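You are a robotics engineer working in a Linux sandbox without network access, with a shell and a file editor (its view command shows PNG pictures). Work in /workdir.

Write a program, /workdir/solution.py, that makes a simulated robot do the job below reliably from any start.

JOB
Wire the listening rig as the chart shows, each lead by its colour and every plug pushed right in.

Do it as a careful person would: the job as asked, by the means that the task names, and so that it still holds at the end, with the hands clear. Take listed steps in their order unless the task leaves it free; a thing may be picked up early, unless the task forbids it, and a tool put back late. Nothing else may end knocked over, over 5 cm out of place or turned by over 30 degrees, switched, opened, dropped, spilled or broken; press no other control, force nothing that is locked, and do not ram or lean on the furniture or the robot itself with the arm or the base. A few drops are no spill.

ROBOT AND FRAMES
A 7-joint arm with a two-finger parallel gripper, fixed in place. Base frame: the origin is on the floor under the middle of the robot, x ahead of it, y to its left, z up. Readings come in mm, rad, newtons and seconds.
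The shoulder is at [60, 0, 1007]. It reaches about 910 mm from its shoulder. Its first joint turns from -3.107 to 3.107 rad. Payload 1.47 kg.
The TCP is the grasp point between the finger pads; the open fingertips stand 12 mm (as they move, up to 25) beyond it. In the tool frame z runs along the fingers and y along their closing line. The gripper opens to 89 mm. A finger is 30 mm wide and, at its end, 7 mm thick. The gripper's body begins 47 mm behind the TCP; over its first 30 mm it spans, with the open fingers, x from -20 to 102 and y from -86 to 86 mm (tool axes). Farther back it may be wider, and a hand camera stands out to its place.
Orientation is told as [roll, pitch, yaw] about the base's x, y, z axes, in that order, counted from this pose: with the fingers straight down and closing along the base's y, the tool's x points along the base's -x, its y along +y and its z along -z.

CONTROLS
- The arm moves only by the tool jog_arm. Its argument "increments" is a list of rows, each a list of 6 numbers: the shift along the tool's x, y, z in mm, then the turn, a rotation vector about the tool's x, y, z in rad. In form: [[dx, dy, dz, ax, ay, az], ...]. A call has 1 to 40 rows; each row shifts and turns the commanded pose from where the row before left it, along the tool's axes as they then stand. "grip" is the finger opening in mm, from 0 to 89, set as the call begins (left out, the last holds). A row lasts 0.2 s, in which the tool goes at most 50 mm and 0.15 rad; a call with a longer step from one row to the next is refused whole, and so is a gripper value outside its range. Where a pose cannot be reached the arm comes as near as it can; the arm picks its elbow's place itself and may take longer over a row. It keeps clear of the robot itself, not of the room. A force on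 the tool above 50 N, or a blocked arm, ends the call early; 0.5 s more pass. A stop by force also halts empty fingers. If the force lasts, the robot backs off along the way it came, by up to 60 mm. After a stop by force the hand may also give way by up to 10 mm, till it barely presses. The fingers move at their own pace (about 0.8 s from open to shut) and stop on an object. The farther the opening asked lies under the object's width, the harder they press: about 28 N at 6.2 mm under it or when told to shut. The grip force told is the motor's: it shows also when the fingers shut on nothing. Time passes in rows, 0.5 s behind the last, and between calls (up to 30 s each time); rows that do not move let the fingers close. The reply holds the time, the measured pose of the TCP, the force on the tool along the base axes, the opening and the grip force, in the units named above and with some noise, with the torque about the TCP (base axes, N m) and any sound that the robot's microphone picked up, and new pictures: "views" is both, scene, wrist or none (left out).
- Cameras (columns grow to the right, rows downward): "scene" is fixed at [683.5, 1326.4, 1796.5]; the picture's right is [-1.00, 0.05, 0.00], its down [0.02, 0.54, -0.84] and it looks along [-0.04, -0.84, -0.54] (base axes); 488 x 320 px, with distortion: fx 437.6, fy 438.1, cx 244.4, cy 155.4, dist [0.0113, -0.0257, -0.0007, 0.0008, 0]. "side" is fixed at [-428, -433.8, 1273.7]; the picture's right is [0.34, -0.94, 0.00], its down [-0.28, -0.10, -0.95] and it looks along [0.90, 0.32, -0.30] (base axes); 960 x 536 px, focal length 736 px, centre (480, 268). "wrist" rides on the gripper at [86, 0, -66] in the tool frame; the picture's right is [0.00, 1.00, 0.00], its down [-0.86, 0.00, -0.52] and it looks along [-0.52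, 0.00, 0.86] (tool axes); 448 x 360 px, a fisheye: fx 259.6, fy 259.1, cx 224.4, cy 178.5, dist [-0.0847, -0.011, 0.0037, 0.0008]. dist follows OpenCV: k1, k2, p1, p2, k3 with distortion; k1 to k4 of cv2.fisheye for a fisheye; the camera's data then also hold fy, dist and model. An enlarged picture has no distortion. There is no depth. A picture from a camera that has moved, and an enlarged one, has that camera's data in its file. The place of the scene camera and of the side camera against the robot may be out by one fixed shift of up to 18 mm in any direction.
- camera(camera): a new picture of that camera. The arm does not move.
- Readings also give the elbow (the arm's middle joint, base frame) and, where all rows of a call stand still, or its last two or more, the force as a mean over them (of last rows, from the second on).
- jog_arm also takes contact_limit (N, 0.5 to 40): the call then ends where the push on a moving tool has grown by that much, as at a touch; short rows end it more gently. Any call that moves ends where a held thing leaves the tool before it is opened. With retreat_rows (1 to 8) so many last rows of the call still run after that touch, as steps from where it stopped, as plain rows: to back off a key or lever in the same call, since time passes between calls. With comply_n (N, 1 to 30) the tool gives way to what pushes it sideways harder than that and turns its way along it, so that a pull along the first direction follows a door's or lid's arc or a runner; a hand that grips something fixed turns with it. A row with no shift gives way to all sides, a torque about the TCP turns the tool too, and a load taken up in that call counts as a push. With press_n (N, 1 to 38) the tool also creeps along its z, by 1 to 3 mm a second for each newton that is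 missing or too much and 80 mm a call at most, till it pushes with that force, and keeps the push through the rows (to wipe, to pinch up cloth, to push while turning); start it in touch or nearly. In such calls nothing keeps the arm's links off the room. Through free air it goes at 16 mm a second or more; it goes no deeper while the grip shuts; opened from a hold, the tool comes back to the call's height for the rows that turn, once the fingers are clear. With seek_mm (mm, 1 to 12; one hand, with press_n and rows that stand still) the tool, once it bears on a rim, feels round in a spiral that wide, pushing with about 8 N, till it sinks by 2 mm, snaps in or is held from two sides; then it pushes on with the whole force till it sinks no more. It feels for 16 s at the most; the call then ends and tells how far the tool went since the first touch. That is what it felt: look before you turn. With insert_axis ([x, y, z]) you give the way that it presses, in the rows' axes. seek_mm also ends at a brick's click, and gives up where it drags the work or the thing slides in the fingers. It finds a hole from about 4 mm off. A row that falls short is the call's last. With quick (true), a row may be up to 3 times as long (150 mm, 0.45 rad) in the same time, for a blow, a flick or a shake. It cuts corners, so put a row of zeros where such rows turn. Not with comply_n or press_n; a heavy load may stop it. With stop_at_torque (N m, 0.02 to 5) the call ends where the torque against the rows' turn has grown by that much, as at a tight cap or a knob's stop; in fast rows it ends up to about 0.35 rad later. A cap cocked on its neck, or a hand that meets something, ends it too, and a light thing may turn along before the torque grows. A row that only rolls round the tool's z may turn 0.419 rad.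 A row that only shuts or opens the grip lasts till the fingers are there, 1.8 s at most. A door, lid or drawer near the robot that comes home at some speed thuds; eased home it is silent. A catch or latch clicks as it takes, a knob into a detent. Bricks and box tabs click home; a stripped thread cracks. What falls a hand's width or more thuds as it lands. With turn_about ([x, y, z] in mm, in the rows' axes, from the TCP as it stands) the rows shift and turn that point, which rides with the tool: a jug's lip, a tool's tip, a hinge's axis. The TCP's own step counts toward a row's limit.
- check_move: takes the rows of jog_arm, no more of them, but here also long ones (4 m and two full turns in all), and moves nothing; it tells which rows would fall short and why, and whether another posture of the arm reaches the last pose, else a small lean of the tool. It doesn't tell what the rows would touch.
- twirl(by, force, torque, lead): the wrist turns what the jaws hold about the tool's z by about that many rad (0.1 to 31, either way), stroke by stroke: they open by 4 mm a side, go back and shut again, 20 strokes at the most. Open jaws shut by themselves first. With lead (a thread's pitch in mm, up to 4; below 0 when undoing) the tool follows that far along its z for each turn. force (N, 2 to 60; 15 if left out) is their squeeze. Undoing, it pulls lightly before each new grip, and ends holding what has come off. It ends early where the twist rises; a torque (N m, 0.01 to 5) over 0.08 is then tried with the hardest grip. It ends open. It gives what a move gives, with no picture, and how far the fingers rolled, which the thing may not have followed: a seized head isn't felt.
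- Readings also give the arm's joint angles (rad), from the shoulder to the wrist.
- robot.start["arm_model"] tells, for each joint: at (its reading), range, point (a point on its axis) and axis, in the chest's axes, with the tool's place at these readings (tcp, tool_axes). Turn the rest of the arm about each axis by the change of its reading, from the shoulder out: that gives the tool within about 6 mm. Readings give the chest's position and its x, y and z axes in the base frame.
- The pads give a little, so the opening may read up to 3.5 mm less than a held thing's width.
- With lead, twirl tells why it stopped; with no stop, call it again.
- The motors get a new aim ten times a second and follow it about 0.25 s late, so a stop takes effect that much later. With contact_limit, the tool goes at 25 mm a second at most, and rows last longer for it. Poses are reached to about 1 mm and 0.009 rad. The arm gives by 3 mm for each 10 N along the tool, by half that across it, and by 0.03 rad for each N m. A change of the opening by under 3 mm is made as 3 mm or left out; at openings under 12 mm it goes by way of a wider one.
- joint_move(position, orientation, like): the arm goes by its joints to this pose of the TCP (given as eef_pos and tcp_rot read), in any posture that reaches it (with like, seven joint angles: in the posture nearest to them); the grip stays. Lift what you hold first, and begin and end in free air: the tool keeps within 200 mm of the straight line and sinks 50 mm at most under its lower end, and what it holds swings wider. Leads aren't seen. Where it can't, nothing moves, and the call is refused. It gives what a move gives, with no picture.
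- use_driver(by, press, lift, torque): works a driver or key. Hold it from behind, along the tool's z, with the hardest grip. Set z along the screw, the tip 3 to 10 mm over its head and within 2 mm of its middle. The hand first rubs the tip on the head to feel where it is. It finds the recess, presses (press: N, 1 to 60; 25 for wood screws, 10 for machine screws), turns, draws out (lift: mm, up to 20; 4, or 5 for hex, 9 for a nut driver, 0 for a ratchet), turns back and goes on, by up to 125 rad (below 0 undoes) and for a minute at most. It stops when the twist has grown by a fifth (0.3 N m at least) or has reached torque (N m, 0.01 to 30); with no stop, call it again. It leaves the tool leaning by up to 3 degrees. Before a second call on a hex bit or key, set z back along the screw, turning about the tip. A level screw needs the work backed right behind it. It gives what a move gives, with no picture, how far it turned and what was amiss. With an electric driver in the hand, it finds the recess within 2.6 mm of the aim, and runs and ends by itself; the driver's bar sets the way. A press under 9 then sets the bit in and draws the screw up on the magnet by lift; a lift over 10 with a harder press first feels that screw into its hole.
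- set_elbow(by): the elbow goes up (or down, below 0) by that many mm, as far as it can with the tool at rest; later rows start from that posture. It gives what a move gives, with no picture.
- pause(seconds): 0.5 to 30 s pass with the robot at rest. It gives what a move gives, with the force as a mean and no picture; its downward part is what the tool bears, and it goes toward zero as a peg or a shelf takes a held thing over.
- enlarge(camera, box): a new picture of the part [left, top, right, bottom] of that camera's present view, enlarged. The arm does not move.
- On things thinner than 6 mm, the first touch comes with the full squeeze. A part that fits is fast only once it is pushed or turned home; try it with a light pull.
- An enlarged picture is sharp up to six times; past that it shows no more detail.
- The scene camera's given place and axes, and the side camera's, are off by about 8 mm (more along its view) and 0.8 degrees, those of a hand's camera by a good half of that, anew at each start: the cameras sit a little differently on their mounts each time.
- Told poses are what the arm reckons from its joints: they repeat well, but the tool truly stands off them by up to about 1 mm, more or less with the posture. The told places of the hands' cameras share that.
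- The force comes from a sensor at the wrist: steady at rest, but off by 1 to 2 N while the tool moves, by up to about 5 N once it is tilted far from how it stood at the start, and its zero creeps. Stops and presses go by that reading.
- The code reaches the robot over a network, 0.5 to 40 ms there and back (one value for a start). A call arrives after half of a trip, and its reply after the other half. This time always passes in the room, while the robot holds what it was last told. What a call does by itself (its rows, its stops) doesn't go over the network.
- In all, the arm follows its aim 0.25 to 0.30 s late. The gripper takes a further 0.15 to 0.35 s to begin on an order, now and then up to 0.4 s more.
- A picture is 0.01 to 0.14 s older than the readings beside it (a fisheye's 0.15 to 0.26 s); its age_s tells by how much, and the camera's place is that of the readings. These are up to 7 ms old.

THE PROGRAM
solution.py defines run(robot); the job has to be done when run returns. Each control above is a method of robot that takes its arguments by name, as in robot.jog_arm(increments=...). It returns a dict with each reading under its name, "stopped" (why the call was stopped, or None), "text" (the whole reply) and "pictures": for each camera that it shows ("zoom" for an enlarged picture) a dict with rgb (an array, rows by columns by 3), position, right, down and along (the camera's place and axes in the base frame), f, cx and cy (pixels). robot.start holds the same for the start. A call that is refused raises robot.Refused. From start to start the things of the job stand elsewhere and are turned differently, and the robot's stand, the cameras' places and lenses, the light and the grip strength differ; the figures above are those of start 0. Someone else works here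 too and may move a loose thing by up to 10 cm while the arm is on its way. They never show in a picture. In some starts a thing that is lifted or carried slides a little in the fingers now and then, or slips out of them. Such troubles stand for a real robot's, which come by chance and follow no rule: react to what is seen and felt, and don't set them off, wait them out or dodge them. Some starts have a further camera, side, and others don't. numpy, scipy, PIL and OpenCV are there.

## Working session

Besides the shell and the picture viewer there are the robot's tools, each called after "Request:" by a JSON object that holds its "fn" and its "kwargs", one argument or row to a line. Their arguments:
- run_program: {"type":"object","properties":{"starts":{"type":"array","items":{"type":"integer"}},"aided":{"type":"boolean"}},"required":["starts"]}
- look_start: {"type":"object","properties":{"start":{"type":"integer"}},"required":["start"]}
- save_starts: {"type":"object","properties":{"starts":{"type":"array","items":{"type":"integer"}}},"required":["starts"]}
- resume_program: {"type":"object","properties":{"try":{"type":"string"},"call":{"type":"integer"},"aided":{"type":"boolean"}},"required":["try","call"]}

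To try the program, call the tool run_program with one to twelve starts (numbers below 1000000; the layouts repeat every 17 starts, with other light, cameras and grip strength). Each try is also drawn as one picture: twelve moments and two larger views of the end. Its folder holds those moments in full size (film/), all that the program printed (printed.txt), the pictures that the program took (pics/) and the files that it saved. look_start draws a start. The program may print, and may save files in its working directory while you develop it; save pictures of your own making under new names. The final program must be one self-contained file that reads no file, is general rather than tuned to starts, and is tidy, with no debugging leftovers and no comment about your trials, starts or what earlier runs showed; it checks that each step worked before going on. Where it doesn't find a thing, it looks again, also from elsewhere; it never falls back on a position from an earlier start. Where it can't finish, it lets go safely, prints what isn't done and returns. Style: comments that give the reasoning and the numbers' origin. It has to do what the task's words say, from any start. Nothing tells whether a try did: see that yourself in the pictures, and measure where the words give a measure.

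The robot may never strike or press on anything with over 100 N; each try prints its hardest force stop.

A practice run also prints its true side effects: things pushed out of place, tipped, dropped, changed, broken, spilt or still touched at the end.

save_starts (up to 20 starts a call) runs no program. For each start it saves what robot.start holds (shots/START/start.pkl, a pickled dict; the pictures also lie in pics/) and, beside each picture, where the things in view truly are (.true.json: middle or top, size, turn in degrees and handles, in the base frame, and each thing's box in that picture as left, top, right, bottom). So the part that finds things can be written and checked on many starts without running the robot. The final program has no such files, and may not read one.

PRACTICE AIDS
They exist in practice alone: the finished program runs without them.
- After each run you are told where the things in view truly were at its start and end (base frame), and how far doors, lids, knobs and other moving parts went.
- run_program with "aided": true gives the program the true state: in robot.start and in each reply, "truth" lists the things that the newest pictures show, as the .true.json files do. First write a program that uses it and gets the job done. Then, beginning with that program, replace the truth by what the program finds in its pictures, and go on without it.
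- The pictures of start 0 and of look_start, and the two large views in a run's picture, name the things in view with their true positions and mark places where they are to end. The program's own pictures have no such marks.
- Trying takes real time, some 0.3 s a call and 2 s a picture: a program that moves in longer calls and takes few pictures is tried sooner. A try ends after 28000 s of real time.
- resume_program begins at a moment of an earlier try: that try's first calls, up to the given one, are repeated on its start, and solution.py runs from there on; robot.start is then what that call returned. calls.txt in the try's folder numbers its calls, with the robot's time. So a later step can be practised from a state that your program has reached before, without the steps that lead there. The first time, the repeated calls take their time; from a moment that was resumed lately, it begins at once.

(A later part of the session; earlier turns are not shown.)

```bash
cd /workdir && cat src/b_vision.py
```

```text
# ---------------------------------------------------------------- pictures

class View:
    """A picture with its camera's geometry.

    `mount` is the hand camera's error on its mount (shift, then rotation vector,
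    in the axes `tool`).  It is one array shared by all views, so calibrating it
    corrects the older views as well.
    """

    def __init__(self, picture, tool=np.eye(3), mount=np.zeros(6)):
        self.rgb, self.tool, self.mount = picture["rgb"], tool, mount
        self.told_place = np.array(picture["position"], float)
        self.told_axes = np.column_stack([picture[k] for k in ("right", "down", "along")])
        self.focal = np.array([picture["f"], picture.get("fy", picture["f"])])
        # The told centre counts from the picture's corner, arrays from a pixel's middle.
        self.centre = np.array([picture["cx"], picture["cy"]]) - 0.5
        self.fisheye = np.array(picture["dist"]) if picture.get("model") == "fisheye" else None

    @property
    def place(self):
        return self.told_place + self.tool @ self.mount[:3]

    @property
    def axes(self):
        return turn(self.tool @ self.mount[3:]) @ self.told_axes

    def project(self, points):
        seen = (points - self.place) @ self.axes
        side, depth = seen[..., :2], seen[..., 2:]
        if self.fisheye is None:   # a fixed camera's slight distortion doesn't matter here
            return side / np.maximum(depth, 1e-3) * self.focal + self.centre
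        radius = np.linalg.norm(side, axis=-1, keepdims=True) + 1e-9
        angle = np.arctan2(radius, depth)
        bent = angle * np.polyval([*self.fisheye[::-1], 1.0], angle ** 2)
        return side / radius * bent * self.focal + self.centre

    def ray(self, pixel):
        side = (np.asarray(pixel, float) - self.centre) / self.focal
        if self.fisheye is not None:
            side = cv2.fisheye.undistortPoints(side.reshape(1, 1, 2), np.eye(3), self.fisheye).ravel()
        return unit(self.axes @ np.append(side, 1.0))

    def at_height(self, pixel, z):
        ray = self.ray(pixel)
        return self.place + ray * (z - self.place[2]) / ray[2]

    def patch(self, middle, across, down, half_width, half_height, pitch):
        """A plane as seen square on, and the place in space of each of its pixels."""
        a = np.arange(-half_width, half_width + pitch / 2, pitch)[None, :, None]
        b = np.arange(-half_height, half_height + pitch / 2, pitch)[:, None, None]
        places = middle + a * across + b * down
        pixels = self.project(places).astype(np.float32)
        return cv2.remap(self.rgb, pixels[..., 0], pixels[..., 1], cv2.INTER_LINEAR), places


def hues(rgb):
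    """Log colour ratios, which shading hardly changes; the 8 calms the grain in the dark."""
    logs = np.log(cv2.GaussianBlur(rgb.astype(np.float32), (0, 0), 0.8) + 8)
    return logs[..., :2] - logs[..., 1:]


def colour_maps(rgb, wood):
    """For each lead colour, how surely (0 to 1) each pixel shows it."""
    offsets = hues(rgb)[..., None, :] - np.float32(wood + np.array(LEAD_HUES + OTHER_HUES))
    cost = (offsets ** 2).sum(-1) / (2 * 0.16 ** 2)    # 0.16: spread of one material's hue
    odds = np.exp(cost.min(-1, keepdims=True) - cost)
    return {name: odds[..., i] / odds.sum(-1) for i, name in enumerate(COLOURS)}


def peaks(score, least, spacing):
    """(row, column) of the local maxima over `least`, the best first."""
    highest = cv2.dilate(score, np.ones((2 * spacing + 1,) * 2, np.uint8))
    found = np.argwhere((score >= highest) & (score > least))
    return found[np.argsort(-score[tuple(found.T)])]


def lead_spots(view):
    """Pixels of the red and the blue lead: those colours, with bare wood all round."""
    hue = hues(view.rgb)
    wooden = (np.linalg.norm(hue - WOOD_HUE, axis=-1) < 0.17) & (view.rgb.mean(-1) > 50)
    window = int(view.focal[0] / 14) | 1                # some 4 degrees: a few plug widths
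    on_wood = cv2.blur(wooden.astype(np.float32), (window, window)) > 0.55
    maps = colour_maps(view.rgb, WOOD_HUE)
    return np.argwhere(on_wood & (maps["red"] + maps["blue"] > 0.7))[:, ::-1]


def calibrate_mount(views, tcp):
    """Fit the hand camera's mount, in place, to the open fingertips; True if that worked.

    The views have different backgrounds, so only the fingers are dark in all of them.
    `tcp` is where the tool stood for the first.
    """
    view = views[0]
    grey = np.max([np.float32(v.rgb).mean(-1) for v in views], axis=0)
    tips = tcp + np.array([FINGERTIP * [1, side, 1] for side in (-1, 1)]) @ view.tool.T
    view.mount[:] = 0
    seen = []
    for expected in view.project(tips):
        steps = np.arange(-50, 50, 0.25)                # pixels; 10 mm of error on the mount make 25
        x, y = np.float32(np.meshgrid(expected[0] + steps, expected[1] + steps))
        window = cv2.remap(grey, x, y, cv2.INTER_LINEAR)
        dark, light = np.percentile(window, (5, 95))
        nearby = np.clip(cv2.dilate(window, np.ones((25, 25), np.uint8)), dark + 40, max(light, dark + 40))
        _, labels, stats, _ = cv2.connectedComponentsWithStats(np.uint8(window < (dark + nearby) / 2))
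        finger = labels == 1 + stats[1:, cv2.CC_STAT_AREA].argmax()
        top = np.argmax(finger.sum(1) > 24)
        end = np.argwhere(finger[top + 8:top + 24])[:, 1]
        if top == 0 or not 40 < len(end) / 16 < 85:     # a fingertip is 13 to 18 pixels wide
            return False
        column = round(end.mean())
        row = finger[:, max(column - 10, 0):column + 11].argmax(0).mean() - 0.5
        seen.append([x[0, 0] + end.mean() / 4, y[0, 0] + row / 4])

    def errors(mount):
        view.mount[:] = mount
        return np.append((view.project(tips) - seen) / 0.3, mount / MOUNT_SPREAD)

    fit = least_squares(errors, np.zeros(6), x_scale=MOUNT_SPREAD)
    view.mount[:] = fit.x if fit.cost < 12 else 0       # 12: five standard deviations
    return fit.cost < 12


# ---------------------------------------------------------------- the rig

class Rig:
    """The rig's frame: `origin` is the first socket's mouth, `inward` points into the
    sockets, and `along` runs along their row, to the right as one faces them."""

    def __init__(self, origin, heading):
        self.origin, self.heading = np.array(origin, float), heading
        self.inward, self.along = level(heading), level(heading - np.pi / 2)
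        self.board = self.origin[2] - SOCKET_HEIGHT

    def point(self, along, inward, height):
        """A place, with its height counted from the board."""
        return self.origin + along * self.along + inward * self.inward + (height - SOCKET_HEIGHT) * UP

    def local(self, place):
        offset = place - self.origin
        return offset @ self.along, offset @ self.inward, offset[..., 2] + SOCKET_HEIGHT

    def socket(self, index):
        return self.origin + SOCKET_PLACES[index] * self.along


def find_nuts(view, rig, middle, half_width, half_height, pitch):
    """Pixels of the bright hexagons round the sockets, sought near the panel's plane."""
    half = 11                                           # a nut with some black plate round it
    fine = np.arange(-half - pitch * 3 / 8, half + pitch / 2, pitch / 4)
    a, b = np.abs(np.meshgrid(fine, fine))
    nut = (np.maximum(a, a / 2 + b * np.sin(60 * DEG)) < NUT_FLATS / 2) & (np.hypot(a, b) > NUT_BORE / 2)
    size = len(fine) // 4
    template = cv2.resize(np.float32(nut), (size, size), interpolation=cv2.INTER_AREA)
    template = cv2.GaussianBlur(template, (0, 0), 0.7 / pitch)
    rgb, places = view.patch(middle, rig.along, -UP, half_width + half, half_height + half, pitch)
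    score = cv2.matchTemplate(np.float32(rgb).mean(-1), template, cv2.TM_CCOEFF_NORMED)
    pixels = []
    for row, col in peaks(score, 0.6, int(half / pitch)):
        if 0 < row < score.shape[0] - 1 and 0 < col < score.shape[1] - 1:
            # The top of a parabola through the neighbours places it between pixels.
            right, down = [(s[0] - s[2]) / (2 * (s[0] - 2 * s[1] + s[2]) - 1e-9)
                           for s in (score[row, col - 1:col + 2], score[row - 1:row + 2, col])]
            place = places[row + size // 2, col + size // 2]
            pixels.append(view.project(place + pitch * (right * rig.along - down * UP)))
    return pixels


def fit_rig(eye, marks, guess, height_spread):
    """The rig from lines of sight out of `eye`; None if they don't show its pattern.

    Each of `marks` is (direction, the sockets that it may point at).  Some may be false.
    """
    marks = sorted((mark for mark in marks if mark[0][2] < -0.2), key=lambda mark: mark[0] @ guess.along)
    if len(marks) < 4:
        return None
    rays = np.array([ray for ray, _ in marks])
    barred = np.array([[0 if i in sockets else np.inf for _, sockets in marks] for i in SOCKETS])

    def misses(rig):
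        offsets = rig.origin + SOCKET_PLACES[:, None] * rig.along - eye
        return np.linalg.norm(np.cross(offsets[:, None], rays[None]), axis=-1) + barred

    # Two lines onto a level row, a known length apart, fix the row in space.
    best, best_rank = None, (4, -np.inf)
    for (first, left), (second, right) in itertools.combinations(marks, 2):
        first, second = first / -first[2], second / -second[2]
        along = unit(second - first + 1e-9)
        for i, j in itertools.product(left, right):
            drop = (SOCKET_PLACES[j] - SOCKET_PLACES[i]) / np.linalg.norm(second - first + 1e-9)
            rig = Rig(eye + drop * first - SOCKET_PLACES[i] * along, heading_of(along) + np.pi / 2)
            if i < j and abs(rig.board - guess.board) < 6 + 3 * height_spread and along @ guess.along > 0.7:
                off = misses(rig).min(1)
                rank = ((off < 2.5).sum(), -off[off < 2.5].sum())
                if rank > best_rank:
                    best, best_rank = rig, rank
    if best is None:
        return None
    pairs = [(i, rays[row.argmin()]) for i, row in enumerate(misses(best)) if row.min() < 2.5]

    def errors(x):
        rig = Rig(x[:3], x[3])
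        across = [np.cross(rig.socket(i) - eye, ray) / 0.4 for i, ray in pairs]    # 0.4 mm: a sighting's error
        return np.append(across, (rig.board - guess.board) / height_spread)

    x = least_squares(errors, [*best.origin, best.heading], x_scale=[1, 1, 1, 0.003], loss="soft_l1").x
    return Rig(x[:3], x[3])


# ---------------------------------------------------------------- the chart

def read_chart(view, rig):
    """{colour: (socket, socket)} from a picture of the chart, or None if in doubt.

    The chart draws the sockets as a row of black dots, and each lead as a U in its
    colour that hangs from two of them.
    """
    paper = cv2.medianBlur(view.rgb, 31)                # the sheet without its print
    white = (np.abs(hues(paper)).max(-1) < 0.25) & (paper.mean(-1) > 80)
    tint = hues(view.rgb) - hues(paper)
    down = -unit(UP @ view.axes[:, :2])                 # the room's "down" in the picture
    right = unit(rig.along @ view.axes[:, :2])
    ends = {}
    for colour, hue in zip(COLOURS, LEAD_HUES):
        # Thin lines blur into the paper, so the tint's direction counts more than its strength.
        strength = tint @ unit(np.subtract(hue, GREY_HUE))
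        inked = white & (strength > 0.15) & (strength > 0.9 * np.linalg.norm(tint, axis=-1))
        # Closing bridges the gap where another line crosses this one.
        count, labels = cv2.connectedComponents(cv2.morphologyEx(np.uint8(inked), cv2.MORPH_CLOSE, np.ones((5, 5))))
        lines = []
        for label in range(1, count):
            spots = np.argwhere(labels == label)[:, ::-1]
            hull_area = cv2.contourArea(cv2.convexHull(spots.astype(np.int32)))
            if len(spots) > 40 and len(spots) < 0.6 * hull_area:    # hollow, unlike the key's swatches
                lines.append(spots)
        if not lines:
            return None
        spots = max(lines, key=len)
        side = spots @ right > (spots @ right).mean()
        ends[colour] = [leg[leg @ down < (leg @ down).min() + 1.5].mean(0) for leg in (spots[~side], spots[side])]
    tips = np.concatenate(list(ends.values()))
    middle = tips.mean(0)
    row = np.linalg.svd(tips - middle)[2][0]
    row *= np.sign(row @ right)
    across = np.array([-row[1], row[0]])
    span = np.ptp(tips @ row)
    if np.abs((tips - middle) @ across).max() > 0.04 * span:
        return None
    # The chart is drawn to scale and the sockets are spaced unevenly, so the spacing
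    # of the lines' ends tells which sockets they are; a parabola allows for perspective.
    order = np.argsort(tips @ row)
    misfit, sockets = min((np.polyfit(tips[order] @ row, SOCKET_PLACES[list(chosen)], 2, full=True)[1][0], chosen)
                          for chosen in itertools.combinations(SOCKETS, len(tips)))
    if np.sqrt(misfit / len(tips)) > 1.5:               # a wrong choice is off by 4 mm or more
        return None
    pairs = np.array(sockets)[np.argsort(order)].reshape(-1, 2)
    return {colour: tuple(map(int, pair)) for colour, pair in zip(ends, pairs)}


# ---------------------------------------------------------------- the plugs

class Plug:
    """A plug's pose: its middle, and the heading and rise of its pin."""

    def __init__(self, colour, middle, heading, rise=0.0):
        self.colour, self.middle, self.heading, self.rise = colour, np.array(middle, float), heading, rise
        self.axis = level(heading) * np.cos(rise) + UP * np.sin(rise)
        side = level(heading + np.pi / 2)
        self.frame = np.array([self.axis, side, np.cross(self.axis, side)])
        self.grip, self.tip = self.station(GRIP_MIDDLE), self.station(PIN_TIP)

    def station(self, along):
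        return self.middle + along * self.axis

    def place(self, own):
        """Points given in the plug's own axes (forward, left, up)."""
        return self.middle + own @ self.frame


def find_plugs(view, middle, ahead, wood):
    """Plugs that lie level round `middle`, the clearest first; in doubt they point toward `ahead`."""
    rgb, places = view.patch(middle, level(0), level(np.pi / 2), 340, 340, 1.0)
    maps = colour_maps(rgb, wood)
    bright = np.float32(rgb).mean(-1)
    around = cv2.medianBlur(np.uint8(bright), 41) + np.float32(1)
    metal = np.clip(2 * (1 - bright / around), 0, 1) * (1 - sum(maps.values()))
    # Only a grip is thick enough to fill a square of 9 mm; a cord fills half.
    found = [match_plug(maps[colour], metal, places, row, col, colour, ahead) for colour in COLOURS
             for row, col in peaks(cv2.blur(maps[colour], (9, 9)), 0.6, 12)[:12]]
    plugs = []
    for score, plug in sorted(found, key=lambda pair: -pair[0]):
        # A clear plug scores 0.9 to 1.5; bends of a cord and the duster reach 0.8.
        if score > 0.85 and all(np.linalg.norm(plug.grip - other.grip) > 14 for other in plugs):
            plug.score = score  #DBG
            plugs.append(plug)
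    return plugs


def find_raised_plugs(view, middle, rig, wood):
    """Plugs near `middle` that look as if they stood at the sockets' height, pointing inward."""
    rgb, places = view.patch(middle + GRIP_RADIUS * UP, rig.along, rig.inward, 160, 140, 1.0)
    # The front of a grip, at 1 mm a pixel: colour behind, and none ahead or to the sides.
    inward, along = np.mgrid[-25:26, -14:15]
    inside = (abs(along) <= 4) & (inward < 0)
    ahead = (abs(along) <= 4) & (inward > 0) & (inward < 8)
    beside = (abs(along) >= 12) & (inward < 0)
    kernel = np.float32(inside / inside.sum() - ahead / ahead.sum() - beside / beside.sum())
    plugs = []
    for colour, tint in colour_maps(rgb, wood).items():
        for row, col in peaks(cv2.filter2D(tint, -1, kernel), 0.6, 12)[:6]:
            guess = Plug(colour, places[row, col] - GRIP_RADIUS * UP - GRIP_FRONT * rig.inward, rig.heading)
            plug, share = fit_plug(view, guess, wood, [3, 3, 0.3, 5 * DEG, 0.5 * DEG])
            plug.score = share  #DBG
            if share > 0.55:
                plugs.append(plug)
    return plugs


def match_plug(tint, metal, places, row, col, colour, ahead):
    """(score, plug) for the pose near a spot of a top view that best explains the picture."""
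    def strip(first, last, *sides):
        return np.array(list(itertools.product(np.linspace(first, last, 7), sides)))

    # The grip is coloured and its surroundings are not.  Which end is the front
    # shows in the long bare pin, against the short sleeve with the cord behind it.
    parts = [(tint, 1.0, strip(-33, 3, -5, 0, 5)), (tint, -0.5, strip(-32, 2, -11, 11)),
             (tint, -0.25, strip(8, 12, -3, 3)), (tint, -0.25, strip(-43, -39, -3, 3)),
             (tint, 0.3, strip(-56, -50, 0)), (metal, 0.3, strip(12, 32, 0)), (metal, 0.2, strip(-44, -38, 0))]
    shifts = np.arange(-14, 15)
    cols, rows, headings = np.meshgrid(col + shifts, row + shifts, np.arange(0, 360, 5) * DEG, indexing="ij")
    cos, sin = np.cos(headings), np.sin(headings)
    cols, rows = cols + 15 * cos, rows + 15 * sin       # from the grip's middle to the plug's
    score = 0.1 * (np.cos(headings - ahead) - 1)        # less than a visible pin counts for
    for image, weight, spots in parts:
        for along, side in spots:
            c = np.clip(np.rint(cols + along * cos - side * sin), 0, image.shape[1] - 1).astype(int)
            r = np.clip(np.rint(rows + along * sin + side * cos), 0, image.shape[0] - 1).astype(int)
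            score = score + weight / len(spots) * image[r, c]
    best = np.unravel_index(score.argmax(), score.shape)
    return score[best], Plug(colour, places[0, 0] + [cols[best], rows[best], 0], headings[best])


def ring(station, radius, corners, roll=0.0):
    """The corners of a regular polygon round the plug's axis, a flat side up but for `roll`."""
    angles = (np.arange(corners) + 0.5) * 2 * np.pi / corners + roll
    reach = radius / np.cos(np.pi / corners)
    return np.column_stack([np.full(corners, station), reach * np.cos(angles), reach * np.sin(angles)])


def grip_outline(view, plug, roll, held):
    """Points, in the plug's own axes, where its colour ends, and the outward normals in the picture.

    The back's lower facets are left out: they mirror the board and lose their colour.
    So are the sides of a held plug, which lie in the fingers' shadow.
    """
    corners = np.vstack([ring(GRIP_FRONT, GRIP_RADIUS, 8, roll), ring(GRIP_BACK, GRIP_RADIUS, 8, roll)])
    hull = corners[cv2.convexHull(np.float32(view.project(plug.place(corners))), returnPoints=False).ravel()]
    edges = [(a, b, 1) for a, b in zip(hull, np.roll(hull, -1, axis=0)) if max(a[0], b[0]) == GRIP_FRONT]
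    if held:
        edges = [(a, b, sign) for a, b, sign in edges if a[0] == b[0] and min(a[2], b[2]) > 0]
    # Seen from behind, the top of the sleeve's foot shows against the grip's back face.
    foot = ring(SLEEVE_FOOT, SLEEVE_RADIUS, 16)[:8]
    edges += [(a, b, -1) for a, b in zip(foot, foot[1:])]
    points, normals = [], []
    for a, b, sign in edges:
        inside = view.project(plug.station(GRIP_MIDDLE if sign > 0 else SLEEVE_FOOT))
        first, last = view.project(plug.place(np.array([a, b])))
        normal = unit(np.array([last[1] - first[1], first[0] - last[0]]))
        normal *= sign * np.sign(normal @ (first - inside))
        count = int(np.clip(np.linalg.norm(b - a) / 0.6, 1, 16))
        points += [a + (b - a) * (k + 0.5) / count for k in range(count)]
        normals += [normal] * count
    return np.array(points), np.array(normals)


def fit_plug(view, guess, wood, spread, held=False):
    """The plug's pose from its grip's outline, and the share of that outline that fits.

    `spread` tells how far the truth may lie from `guess`: forward, to the left, up,
    in heading and in rise.
    """
    # 1 on the plug's colour, and about 0 on wood, metal and black alike.
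    neutral = np.array(GREY_HUE) / 2
    own = LEAD_HUES[COLOURS.index(guess.colour)] - neutral
    tint = np.float32((hues(view.rgb) - wood - neutral) @ own / (own @ own))
    per_mm = view.focal[0] / np.linalg.norm(guess.grip - view.place)
    spread = np.append(spread, 15 * DEG)                # the roll

    def posed(x):
        x = x * spread
        plug = Plug(guess.colour, guess.grip + x[:3] @ guess.frame,
                    guess.heading + x[3], guess.rise + x[4])
        return Plug(guess.colour, plug.station(-GRIP_MIDDLE), plug.heading, plug.rise)

    x = np.zeros(6)
    for reach in (7.0, 4.0, 2.0, 1.0, 1.0):               # how far off an edge is sought
        roll = x[5] * spread[5]
        points, normals = grip_outline(view, posed(x), roll, held)
        pixels = view.project(posed(x).place(points))
        steps = np.arange(-reach * per_mm - 4, reach * per_mm + 4.1, 0.25)
        track = np.float32(pixels[:, None] + steps[None, :, None] * normals[:, None])
        profile = cv2.remap(tint, track[..., 0], track[..., 1], cv2.INTER_LINEAR, borderMode=cv2.BORDER_REPLICATE)
        # The edge is where the colour falls most from the 4 pixels inside to the 4 outside.
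        sums = np.cumsum(profile, axis=1)
        fall = (2 * sums[:, 16:-16] - sums[:, :-32] - sums[:, 32:]) / 16
        edge = pixels + (steps[16:-16][fall.argmax(1)] + 0.125)[:, None] * normals
        clear = fall.max(1) > 0.15

        def gaps(x):
            rolled = points @ turn([x[5] * spread[5] - roll, 0, 0]).T
            return ((view.project(posed(x).place(rolled)) - edge) * normals).sum(1)[clear] / per_mm

        # The arcsinh keeps stray edges from dragging the fit along.
        x = least_squares(lambda x: np.append(np.arcsinh(gaps(x) / (0.15 * reach)) * 0.5, x), x).x
    return posed(x), (np.abs(gaps(x)) < 0.3 + 0.7 / per_mm).sum() / len(points)


class Board:
    """What lies where on the board, from a picture that shows all of it."""

    def __init__(self, view, rig, wood):
        self.view, self.rig = view, rig
        # A cord blurs into the wood, so half of its lead's hue counts in full; a tenth is grain.
        own = np.array(LEAD_HUES)
        tints = (hues(view.rgb) - wood) @ own.T / np.linalg.norm(own, axis=1)
        shares = np.clip((tints / np.linalg.norm(own, axis=1) - 0.1) / 0.4, 0, 1)
        self.maps = {colour: shares[..., i] * (tints.argmax(-1) == i) for i, colour in enumerate(COLOURS)}

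    def cover(self, middle, heading, alongs, sides, colours=COLOURS):
        """How much of a grid of spots round `middle` is covered by leads of these colours."""
        spots = np.array([middle + a * level(heading) + b * level(heading + np.pi / 2)
                          for a in alongs for b in sides])
        rows, cols = self.view.project(spots).T[::-1]
        return sum(map_coordinates(self.maps[colour], [rows, cols], order=1).mean() for colour in colours)

    def cord(self, plug):
        """(place, heading toward the plug) for every 10 mm of the cord next to a loose plug."""
        place, heading = plug.station(SLEEVE_END) - (GRIP_RADIUS - CORD_RADIUS) * UP, plug.heading
        for _ in range(9):
            headings = heading + np.arange(-40, 41, 5) * DEG    # the cord is too stiff to bend more
            shares = np.array([self.cover(place, h, (-5, -10, -15, -20), (-1, 1), [plug.colour]) for h in headings])
            if shares.max() < 0.15:
                return
            heading = np.average(headings, weights=shares ** 4)
            place = place - 10 * level(heading)
            yield place, heading

    def cord_hold(self, plug):
        """Where the fingers best get at the plug's cord: (place, heading toward the plug), or None."""
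        alongs = np.linspace(-FINGER_WIDTH / 2, FINGER_WIDTH / 2, 9)
        lane = np.linspace(CORD_OPENING / 2, CORD_OPENING / 2 + FINGER_THICKNESS, 4)

        def cost(hold):
            place, heading = hold
            # Turned sideways, the gripper's body reaches 86 mm toward the boxes, else 50.
            room = -self.rig.local(place)[1] - 50 - 50 * abs(np.sin(heading - self.rig.heading))
            return (self.cover(place, heading, alongs, [*lane, *-lane]) + max(-room, 0) / 100
                    + np.linalg.norm(place - plug.grip) / 1000)

        return min(list(self.cord(plug))[1:], key=cost, default=None)    # the first lies too near the sleeve

    def clear_place(self, plug):
        """A place near a plug, and no closer to the sockets, where no other lead would be in the fingers' way."""
        others = [colour for colour in COLOURS if colour != plug.colour]
        along, inward, _ = self.rig.local(plug.grip)
        # The range keeps the plug on the board, and clear of the boxes and the seated plugs.
        places = [self.rig.point(a, b, GRIP_RADIUS) for a in np.clip(along + np.arange(-60, 61, 5), -10, 370)
                  for b in np.clip(inward - np.arange(20, 81, 15), -190, -100)]
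        return min(places, key=lambda place: np.linalg.norm(place - plug.grip) / 1000 + self.cover(
            place, self.rig.heading, np.arange(-30, 31, 6), np.arange(-24, 25, 4), others))
```

```bash
cd /workdir && ls runs | tail -12; for s in 2 16 18 8; do d=$(ls -d runs/018*_$s runs/018*start$s 2>/dev/null | head -1); echo "== $s $d"; done
```

```text
016_start6006
016_start7007
016_start8008
016_start9009
018_start0
018_start16
018_start18
018_start2
018_start3
018_start4
018_start4004
018_start8
== 2 runs/018_start2
== 16 runs/018_start16
== 18 runs/018_start18
== 8 runs/018_start8
```

```bash
cd /workdir && for s in 2 16 18; do echo "== $s"; grep -vE "push|nut|held" runs/018_start$s/out.txt | cut -c1-210 | sed 's/survey [0-9]* \[[^]]*\] [-0-9.]* /sv /' | awk '{ if ($0!=p) print; p=$0 }' | head -90; done
```

```text
== 2
 sv 7 set() {} r[187 -73  7]-0,0 1.7 r[114 -73  7]-0,0 1.6 y[ -7 -73  7]-0,0 1.6 y[ 67 -72  7]-0,0 1.6 b[372 -74  7]-0,0 1.5 b[238 -72  7]-0,0 1.5
mount [-5.4  2.   6.9] {'red': (1, 2), 'blue': (3, 6), 'yellow': (4, 5)}
 sv 14 set() {} r[187 -73  7]-0,0 1.6 r[114 -74  7]-0,0 1.6 y[ 67 -73  7]-0,0 1.6 y[ -7 -74  7]-0,0 1.5 b[239 -74  7]-0,0 1.5 b[372 -75  7]-0,0 1.4
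yellow 4
 close y[ 68 -75  8]-0,-1 0.0 1.0
  touch 0.3 [0.  0.5 0.9]
  DROP 4 1.0 [200.8 -67.2  55.7] 0.0 30
Setback with the yellow lead: the fingers have no firm hold of the plug (opening 0.0 mm).
 sv 12 set() {} r[113 -73  7]-0,0 1.6 b[372 -73  7]-0,0 1.6 y[202 -40  7]-0,0 1.5 r[182 -73  7]5,0 1.5 b[238 -72  7]-0,0 1.5 y[ 45 -105  7]50,0 1.4
yellow 4
 close y[202 -44  9]-1,-1 0.0 1.0
  touch 14.6 [-0.5  0.   1. ]
Setback with the yellow lead: the fingers can't get down beside the plug.
 sv 12 set() {} r[114 -73  7]-0,0 1.6 b[372 -73  7]-0,0 1.6 y[203 -40  7]-0,0 1.6 r[182 -72  7]5,0 1.5 b[238 -72  7]-0,0 1.5 y[ 45 -105  7]50,0 1.4
yellow 4
  touch 0.6 [0.1 0.3 0.3]
  cord [ 202.7 -129.1   25. ] 1.7 3.2 [ 147.4 -100.     7.4]
  drawn [ 147.5 -174.4   54.1] 3.2 [-0.4 -0.1  0.2]
 sv 13 set() {} r[113 -73  7]-1,0 1.6 b[238 -74  7]-1,0 1.6 y[ 67 -111  7]9,0 1.6 y[178 -94  7]-11,0 1.6 r[148 -73  7]14,0 1.5 b[372 -74  7]-1,0 1.5
yellow 4
 close y[178 -99  8]-11,-2 0.0 1.0
  touch 8.2 [-0.5  0.5  1.2]
Setback with the yellow lead: the fingers can't get down beside the plug.
 sv 13 set() {} r[112 -72  7]-1,0 1.6 b[238 -74  7]-1,0 1.6 y[177 -95  7]-11,0 1.6 b[372 -74  7]-1,0 1.6 r[149 -73  7]14,0 1.5 y[ 67 -112  7]9,0 1.5
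yellow 4
  touch 4.4 [-0.2 -0.1  0.9]
  cord [ 154.5 -211.4   25. ] -24.2 2.8 [ 204.  -130.     7.4]
  drawn [ 205.4 -232.9   65.9] 2.8 [-0.3 -0.3  0.1]
 sv 13 set() {} r[112 -72  7]-0,0 1.7 r[148 -73  7]15,0 1.6 b[372 -74  7]-0,0 1.5 y[ 193 -117  7]10,0 1.5 y[ 94 -173  7]35,0 1.5 b[238 -73  7]-0,0 1.5
yellow 4
 close y[ 192 -120  8]12,-1 0.0 1.0
  touch -0.0 [-0.3  0.2  0.7]
 sv 11 {4} {4: -0.2} r[148 -73  7]14,0 1.6 r[112 -73  7]-1,0 1.6 b[372 -74  7]-1,0 1.6 b[238 -73  7]-1,0 1.5 y[ 74 -193  7]94,0 1.4
yellow 5
Setback with the yellow lead: the plug lies crosswise.
 sv 11 {4} {4: 0.4} r[112 -74  7]-0,0 1.6 b[372 -74  7]-0,0 1.6 r[148 -73  7]15,0 1.6 b[238 -73  7]-0,0 1.5 y[ 75 -194  7]95,0 1.4
yellow 5
  touch 3.9 [-0.1  0.   1.2]
  cord [ 144.  -187.3   25. ] 91.7 3.6 [  80.3 -190.     7.4]
  drawn [ 130.6 -211.2   46.7] 3.6 [-1.1 -2.8  0.5]
 sv 11 {4} {4: -0.7} r[112 -66  7]-1,0 1.6 r[148 -69  7]19,0 1.6 b[371 -74  7]-1,0 1.6 b[238 -73  7]-1,0 1.5 y[ 89 -215  7]94,0 1.5
yellow 5
Setback with the yellow lead: the plug lies crosswise.
 sv 11 {4} {4: 0.2} r[113 -67  7]-0,0 1.6 r[149 -70  7]20,0 1.6 b[372 -74  7]-0,0 1.6 b[238 -72  7]-0,0 1.5 y[ 89 -216  7]95,0 1.4
yellow 5
  touch 0.7 [-0.1  0.2  1. ]
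  cord [ 189.7 -195.1   25. ] 151.8 3.2 [  84.2 -190.     7.4]
  drawn [ 184.4 -195.9   50.9] 3.2 [ 0.1 -2.3  0.6]
 sv 12 {4} {4: 0.6} r[112 -67  7]-0,0 1.7 b[372 -74  7]-0,0 1.5 r[149 -58  7]15,0 1.5 b[238 -73  7]-0,0 1.5 y[ 87 -159  7]65,0 1.4
blue 6
 close b[238 -76  8]-0,-1 0.0 1.0
  touch -0.1 [-0.3  0.   0.9]
  DROP 2 0.3 [ 265.4 -116.3   84.6] 0.0 190
Setback with the blue lead: the fingers have no firm hold of the plug (opening 0.0 mm).
 sv 12 {4} {4: 0.7} r[148 -57  7]14,0 1.6 r[112 -66  7]-1,0 1.6 b[269 -83  7]-11,0 1.6 b[372 -75  7]-1,0 1.5 y[ 87 -159  7]64,0 1.4
blue 6
 close b[266 -87  9]-10,-1 0.0 1.0
  touch 0.4 [0.3 0.2 1.1]
 sv 9 {4, 6} {6: 0.6, 4: 0.3} r[112 -67  7]-0,0 1.6 r[148 -58  7]15,0 1.6 y[ 87 -159  7]65,0 1.4 b[373 -78  7]40,0 1.3
blue 3
 close b[370 -81  9]45,-1 0.0 1.0
  touch 0.2 [0.4 0.3 0.9]
  DROP 2 0.3 [ 325.8 -108.7   85.3] 0.0 252
Setback with the blue lead: the fingers have no firm hold of the plug (opening 0.0 mm).
 sv 8 {4, 6} {4: 0.4} r[112 -66  7]-0,0 1.6 r[149 -58  7]15,0 1.6 y[ 87 -159  7]65,0 1.4 b[318 -92  7]75,0 1.2
blue 3
 close b[308 -94 11]83,-2 0.0 0.5
  touch 9.5 [ 0.6 -0.1  1.3]
Setback with the blue lead: the fingers can't get down beside the plug.
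 sv 8 {4, 6} {4: 0.0} r[112 -66  7]-1,0 1.6 r[149 -57  7]14,0 1.6 y[ 87 -159  7]64,0 1.4 b[311 -91  7]79,0 1.2
blue 3
  touch 1.2 [-0.5  0.2  2.7]
  cord [ 379.3 -102.7   25. ] 75.8 0.0 [ 326.2 -113.4    7.4]
Setback with the blue lead: the fingers missed the cord.
 sv 8 {4, 6} {4: 1.2} r[148 -57  7]15,0 1.6 r[113 -67  7]-0,0 1.6 y[ 88 -159  7]65,0 1.4 b[314 -89  7]75,0 1.2
blue 3
 close b[307 -91  8]76,0 0.0 0.5
  touch 3.8 [0.4 0.  1.8]
 sv 10 {3, 4, 6} {3: -7.4, 6: 0.5, 4: 0.0} r[112 -67  7]-0,0 1.7 r[148 -58  7]15,0 1.5 y[ 87 -159  7]65,0 1.4
red 2
 close r[112 -69  9]-1,-1 0.0 1.0
  touch 0.6 [0.1 0.  0.6]
 sv 7 {2, 3, 4, 6} {2: -0.4, 6: 0.1, 4: -0.5} y[ 101 -185  7]80,0 1.5 r[165 -33  7]5,0 1.4
red 1
 close r[167 -36  8]5,-1 0.0 0.8
  touch 28.1 [ 0.4 -0.2  2.5]
Setback with the red lead: the fingers can't get down beside the plug.
 sv 8 {2, 3, 4, 6} {2: 0.3, 6: 0.6, 4: 0.2} y[ 101 -184  7]80,0 1.5 r[166 -32  7]5,0 1.4
red 1
  touch 4.6 [-0.3 -0.5  1.3]
== 16
 sv 8 set() {} r[112 -73  7]2,0 1.6 r[189 -73  7]-3,0 1.6 y[ 68 -72  7]-3,0 1.6 y[ -7 -73  7]2,0 1.6 b[374 -74  7]-3,0 1.5 b[236 -73  7]2,0 1.5
mount [-1.5  1.3 11. ] {'red': (1, 2), 'blue': (3, 6), 'yellow': (4, 5)}
 sv 13 set() {} y[ -7 -73  7]2,0 1.6 r[189 -74  7]-3,0 1.6 y[ 68 -73  7]-3,0 1.6 r[112 -73  7]2,0 1.5 b[373 -74  7]-3,0 1.5 b[238 -73  7]-3,0 1.4
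yellow 4
 close y[ 67 -74  8]-0,-1 0.0 1.0
  touch 0.4 [-0.4  0.1  0.8]
  DROP 3 0.3 [ 199.7 -100.2   76.5] 0.0 28
Setback with the yellow lead: the fingers have no firm hold of the plug (opening 0.0 mm).
 sv 14 set() {} b[373 -73  7]-2,0 1.6 y[210 -70  7]-7,0 1.6 r[185 -72  7]-2,0 1.5 y[ 49 -108  7]43,0 1.5 r[111 -72  7]3,0 1.4 b[237 -72  7]3,0 1.4
yellow 4
 close y[209 -73  8]-9,-1 0.0 1.0
  touch 14.9 [-0.4  0.1  1. ]
Setback with the yellow lead: the fingers can't get down beside the plug.
 sv 13 set() {} y[209 -71  7]-8,0 1.6 b[373 -74  7]-3,0 1.6 y[ 49 -107  7]42,0 1.5 r[185 -73  7]-3,0 1.5 r[111 -72  7]2,0 1.5 b[237 -73  7]2,0 1.4
yellow 4
  touch 5.0 [-0.5  0.3  1.4]
  cord [ 199.4 -139.3   25. ] -5.2 3.2 [ 146.9 -105.9    7.4]
  drawn [ 145.5 -162.5   47. ] 3.2 [-0.4  0.3  0.2]
 sv 13 set() {} r[154 -73  7]12,0 1.7 y[143 -91  7]2,0 1.6 y[ 52 -106  7]12,0 1.6 b[374 -73  7]-3,0 1.5 b[236 -73  7]2,0 1.4 r[111 -73  7]2,0 1.4
yellow 4
 close y[142 -94 10]3,-1 0.0 1.0
  touch 8.9 [0.3 0.6 0.9]
Setback with the yellow lead: the fingers can't get down beside the plug.
 sv 14 set() {} r[154 -73  7]12,0 1.6 y[142 -92  7]2,0 1.6 y[ 52 -106  7]12,0 1.6 r[110 -73  7]2,0 1.5 b[374 -75  7]-3,0 1.5 b[238 -74  7]-3,0 1.4
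yellow 4
  touch 3.0 [-0.2  0.4  0.6]
  cord [ 144.3 -160.8   25. ] 5.2 2.8 [ 202.8 -126.9    7.4]
  drawn [ 203.9 -181.4   46. ] 2.8 [ 0.3  0.8 -0.2]
 sv 13 set() {} r[156 -73  7]13,0 1.6 b[374 -72  7]-2,0 1.6 y[ 209 -111  7]-2,0 1.6 r[111 -72  7]3,0 1.5 y[ 70 -127  7]33,0 1.5 b[237 -73  7]3,0 1.5
yellow 4
 close y[ 209 -113  9]-3,-1 0.0 1.0
  touch 0.4 [-0.1  0.4  0.9]
 sv 12 {4} {4: 0.1} r[156 -72  7]13,0 1.7 b[374 -73  7]-2,0 1.6 r[111 -73  7]3,0 1.5 y[ 71 -128  7]63,0 1.4 b[238 -72  7]-2,0 1.4
yellow 5
 close y[ 70 -130  8]64,-0 0.0 1.0
  touch 0.5 [0.2 0.1 0.5]
  DROP 2 0.8 [ 232.8 -110.    85.1] 0.0 149
Setback with the yellow lead: the fingers have no firm hold of the plug (opening 0.0 mm).
 sv 12 {4} {4: -0.5} r[116 -78  7]2,0 1.7 r[154 -72  7]17,0 1.6 b[373 -73  7]-3,0 1.5 b[237 -73  7]-3,0 1.2 y[208 -74  7]-18,0 1.1
yellow 5
 close y[209 -75 21]-21,13 0.0 0.6
  touch 0.5 [1.7 0.  1.8]
Setback with the yellow lead: the plug stuck before it was home.
 sv 12 {4} {4: 0.7} r[117 -78  7]2,0 1.7 r[155 -73  7]17,0 1.6 b[374 -73  7]-3,0 1.5 b[234 -80  7]-3,0 1.4 y[267 -41  7]-23,0 1.0
yellow 5
 close y[266 -44  8]-22,-1 0.0 0.9
  touch 0.2 [0.3 0.3 0.9]
 sv 11 {4, 5} {4: 0.7, 5: 0.9} r[155 -73  7]17,0 1.6 b[227 -95  7]2,0 1.6 r[117 -78  7]2,0 1.6 b[374 -73  7]-3,0 1.5
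blue 6
 close b[224 -96  8]2,0 0.0 1.0
  touch 0.6 [0.2 0.4 0.6]
 sv 8 {4, 5, 6} {5: 0.6, 4: 0.2} r[116 -78  7]2,0 1.7 r[154 -71  7]17,0 1.6 b[370 -82  7]42,0 1.3
blue 3
 close b[369 -82 10]44,-1 0.0 1.0
  touch 1.7 [-0.2  0.1  0.8]
  DROP 3 0.9 [154.5 -98.3  59.6] 0.0 326
Setback with the blue lead: the fingers have no firm hold of the plug (opening 0.0 mm).
 sv 9 {4, 5, 6} {4: -0.6, 5: -0.9} r[116 -79  7]2,0 1.6 r[155 -73  7]17,0 1.6 b[132 -76  7]27,0 1.4
blue 3
 close b[134 -79 10]24,-1 0.0 0.9
  touch 16.3 [ 0.5 -0.1  1.4]
Setback with the blue lead: the fingers can't get down beside the plug.
 sv 12 {4, 5, 6} {6: 0.3, 4: -0.5, 5: -1.0} r[156 -73  7]17,0 1.7 r[116 -79  7]2,0 1.7 b[131 -75  7]27,0 1.5
blue 3
  touch 5.0 [-0.2  0.7  1.5]
  cord [ 205.9 -188.    25. ] 74.6 2.8 [  78.  -108.5    7.4]
  drawn [ 186.6 -159.8   72.4] 2.8 [-0.2  0.5  0. ]
 sv 12 {4, 5, 6} {6: 0.1, 4: -0.4, 5: -0.9} r[116 -79  7]2,0 1.7 r[159 -63  7]17,0 1.6 b[130 -48  7]27,0 1.4
blue 3
 close b[128 -46  5]25,2 0.0 0.9
  touch 15.1 [-0.6  0.5  2.3]
Setback with the blue lead: the fingers can't get down beside the plug.
 sv 9 {4, 5, 6} {4: 2.5, 5: 2.2} r[158 -67  7]17,0 1.6 r[115 -81  7]2,0 1.6 b[130 -50  7]27,0 1.4
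blue 3
  touch 6.6 [0.1 0.2 1. ]
  cord [ 196.4 -169.7   25. ] 58.7 3.2 [  76.7 -100.     7.4]
  drawn [ 187.2 -190.6   53.6] 3.2 [-0.2 -1.9  0.2]
 sv 10 {4, 5, 6} {5: -2.2, 4: -1.7} r[115 -78  7]2,0 1.7 r[162 -72  7]12,0 1.6 b[133 -60  7]27,0 1.5
blue 3
 close b[133 -61  9]26,-1 0.0 1.0
  touch 15.1 [-0.7  0.7  1.5]
Setback with the blue lead: the fingers can't get down beside the plug.
 sv 11 {4, 5, 6} {5: 0.3, 4: 0.3} r[162 -72  7]12,0 1.7 r[114 -79  7]2,0 1.6 b[133 -60  7]27,0 1.5
blue 3
  touch 1.0 [0.  0.7 0.3]
  cord [ 180.2 -158.1   25. ] 25.2 3.5 [  79.7 -100.     7.4]
  drawn [ 172.9 -182.3   44.8] 3.5 [-0.1 -2.6  0.2]
 sv 9 {4, 5, 6} {5: 1.1, 4: 1.4} r[ 120 -116  7]-3,0 1.6 r[160 -98  7]12,0 1.6 b[ 178 -251  7]87,0 1.6
blue 3
Setback with the blue lead: the plug lies crosswise.
== 18
 sv 7 set() {} y[ 68 -73  7]0,0 1.5 r[187 -73  7]0,0 1.5 r[114 -73  7]0,0 1.5 b[238 -74  7]0,0 1.4 y[ -7 -73  7]0,0 1.4 b[372 -73  7]0,0 1.4
mount [-0.5  2.1 -7.9] {'red': (1, 2), 'blue': (3, 6), 'yellow': (4, 5)}
 sv 13 set() {} r[188 -74  7]1,0 1.5 y[ 68 -73  7]1,0 1.5 r[114 -73  7]1,0 1.5 y[ -7 -73  7]1,0 1.5 b[238 -74  7]1,0 1.4 b[372 -74  7]1,0 1.4
yellow 4
 close y[ 69 -76  8]0,-0 0.0 1.0
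  touch -0.4 [-0.1  0.4  0.8]
 sv 11 {4} {4: -1.3} r[114 -72  7]1,0 1.5 r[189 -73  7]1,0 1.4 b[372 -73  7]1,0 1.4 b[238 -72  7]1,0 1.4 y[ 44 -107  7]61,0 1.3
yellow 5
 close y[ 44 -109  6]59,-1 0.0 1.0
  touch -1.3 [-0.4 -0.2  0.6]
  DROP 3 0.6 [263.4 -98.5  67. ] 0.0 65
Setback with the yellow lead: the fingers have no firm hold of the plug (opening 0.0 mm).
 sv 11 {4} {4: 0.8} r[114 -73  7]1,0 1.5 y[271 -84  7]-99,0 1.3 b[373 -73  7]1,0 1.3 r[188 -73  7]1,0 1.2 b[237 -73  7]1,0 0.9 y[191 -68  7]76,0 0.9
yellow 5
Setback with the yellow lead: the plug lies crosswise.
 sv 11 {4} {4: -0.6} r[114 -73  7]1,0 1.6 b[373 -73  7]1,0 1.4 y[271 -84  7]-99,0 1.3 r[188 -73  7]1,0 1.2 b[237 -73  7]1,0 0.9
yellow 5
  touch 15.9 [0.  0.2 0. ]
  cord [ 172.9 -106.1   25. ] 5.5 0.0 [ 276.4 -101.5    7.4]
Setback with the yellow lead: the fingers missed the cord.
 sv 13 {4} {4: -2.4} r[114 -72  7]1,0 1.5 b[370 -72  7]1,0 1.3 y[278 -88  7]-99,0 1.2 b[236 -73  7]1,0 1.1 r[200 -72  7]-4,0 1.0
yellow 5
Setback with the yellow lead: the plug lies crosswise.
 sv 14 {4} {4: 1.9} r[114 -73  7]1,0 1.5 b[372 -74  7]1,0 1.4 y[279 -89  7]-99,0 1.3 b[237 -74  7]1,0 1.1 r[204 -72  7]-9,0 1.0
yellow 5
  touch 3.6 [ 0.4 -0.5  2. ]
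  cord [ 180.5 -103.9   25. ] -4.8 0.0 [ 274.3 -106.4    7.4]
Setback with the yellow lead: the fingers missed the cord.
 sv 11 {4} {4: 0.2} r[113 -73  7]6,0 1.5 b[373 -73  7]1,0 1.4 y[281 -99  7]-99,0 1.3 b[235 -75  7]1,0 1.3 r[222 -81  7]-14,0 0.9
yellow 5
Setback with the yellow lead: the plug lies crosswise.
 sv 11 {4} {4: 0.1} r[113 -73  7]6,0 1.5 b[372 -74  7]1,0 1.4 y[280 -99  7]-99,0 1.3 b[235 -75  7]1,0 1.2 r[222 -80  7]-14,0 0.9
yellow 5
  touch 5.8 [0.5 0.3 1.1]
  cord [ 189.6 -118.9   25. ] 14.0 3.3 [ 270.1 -116.9    7.4]
  drawn [ 219.7 -157.5   51.4] 3.3 [ 2.2 -0.8 -0.1]
 sv 12 {4} {4: -1.1} r[113 -71  7]6,0 1.5 y[ 251 -123  7]-94,0 1.4 b[371 -70  7]1,0 1.4 b[228 -69  7]6,0 1.2
yellow 5
Setback with the yellow lead: the plug lies crosswise.
 sv 12 {4} {4: 2.6} r[113 -73  7]6,0 1.5 y[ 251 -124  7]-94,0 1.4 b[372 -74  7]1,0 1.4 b[228 -70  7]6,0 1.2
yellow 5
  touch 4.5 [0.3 0.  2. ]
  cord [ 182.4 -115.1   25. ] -101.8 0.0 [ 260.7 -142.8    7.4]
Setback with the yellow lead: the fingers missed the cord.
 sv 11 {4} {4: -0.3} r[113 -73  7]6,0 1.5 y[ 254 -135  7]-104,0 1.4 b[373 -71  7]1,0 1.3 b[234 -71  7]1,0 1.3 r[221 -77  7]-4,0 1.2
blue 6
 close b[236 -77  7]1,-1 0.0 0.9
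  touch 12.3 [-0.1  0.2  2. ]
Setback with the blue lead: the fingers can't get down beside the plug.
 sv 12 {4} {4: 1.5} r[113 -73  7]6,0 1.6 y[ 253 -136  7]-104,0 1.5 b[373 -75  7]1,0 1.3 b[234 -72  7]1,0 1.3 r[219 -79  7]-9,0 1.2
blue 6
  touch -0.5 [-0.3  0.3  0.8]
  cord [ 234.3 -161.5   25. ] -1.8 3.3 [ 288.9 -107.5    7.4]
  drawn [ 289.2 -183.8   54.4] 3.3 [ 0.2  0.4 -0.1]
 sv 11 {4} {4: -0.8} y[ 258 -132  7]-95,0 1.5 r[113 -73  7]5,0 1.5 b[276 -93  7]5,0 1.4 b[371 -75  7]15,0 1.4 r[219 -79  7]-10,0 1.0
blue 6
 close b[277 -96  7]7,-0 0.0 1.0
  touch 12.3 [ 0.  -0.6  0.4]
Setback with the blue lead: the fingers can't get down beside the plug.
 sv 13 {4} {4: -0.1} y[ 259 -131  7]-94,0 1.5 b[276 -92  7]6,0 1.5 r[113 -72  7]6,0 1.4 b[371 -74  7]16,0 1.3 r[219 -79  7]-9,0 1.0
blue 6
  touch -1.1 [-0.2 -0.2  0.8]
  cord [ 284.4 -160.6   25. ] 4.5 3.3 [ 292.2 -127.3    7.4]
  drawn [ 292.7 -180.9   46.7] 3.3 [-0.3  0.3  0. ]
 sv 11 {4} {4: -1.3} y[ 256 -140  7]-104,0 1.5 r[113 -73  7]6,0 1.4 b[ 286 -109  7]1,0 1.4 b[372 -73  7]16,0 1.3 r[219 -78  7]-9,0 1.0
blue 6
 close b[ 290 -112  5]2,-1 0.0 1.0
  touch -2.8 [ 0.  -0.8  0.8]
 sv 10 {4, 6} {4: 0.9} r[113 -73  7]6,0 1.5 y[ 252 -152  7]-114,0 1.4 b[371 -78  7]41,0 1.2 r[219 -78  7]-9,0 1.2
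blue 3
 close b[372 -80  6]46,-0 0.0 1.0
  touch -2.9 [ 0.4 -0.6  0.4]
  DROP 4 0.7 [155.1 -75.   53.3] 0.0 258
Setback with the blue lead: the fingers have no firm hold of the plug (opening 0.0 mm).
 sv 10 {4, 6} {4: 2.6} r[114 -72  7]6,0 1.5 y[ 254 -152  7]-109,0 1.3 r[219 -78  7]-9,0 1.1 b[144 -52  7]26,0 1.0
blue 3
 close b[144 -53  4]29,1 0.0 0.9
  touch -1.6 [-0.4 -0.6  0.9]
 sv 8 {3, 4, 6} {4: 2.0} r[113 -73  7]6,0 1.5 r[220 -78  7]-9,0 1.2 y[ 255 -154  7]-109,0 1.1
red 1
 close r[114 -79  8]4,-0 0.0 1.0
  touch 0.1 [ 0.4 -0.7  1. ]
  DROP 3 0.5 [ 48.8 -98.3  70.8] 0.0 323
Setback with the red lead: the fingers have no firm hold of the plug (opening 0.0 mm).
 sv 7 {3, 4, 6} {4: 0.1} r[233 -87  7]-34,0 1.4 r[ 40 -68  7]26,0 1.3 y[ 255 -153  7]-109,0 1.2
red 1
 close r[ 42 -74  8]27,-0 0.0 1.0
  touch -0.4 [-0.1 -0.7  0.9]
 sv 6 {1, 3, 4, 6} {1: 1.0, 4: 1.0} r[ 238 -109  7]-64,0 1.2 y[ 210 -141  7]66,0 0.9
red 2
```

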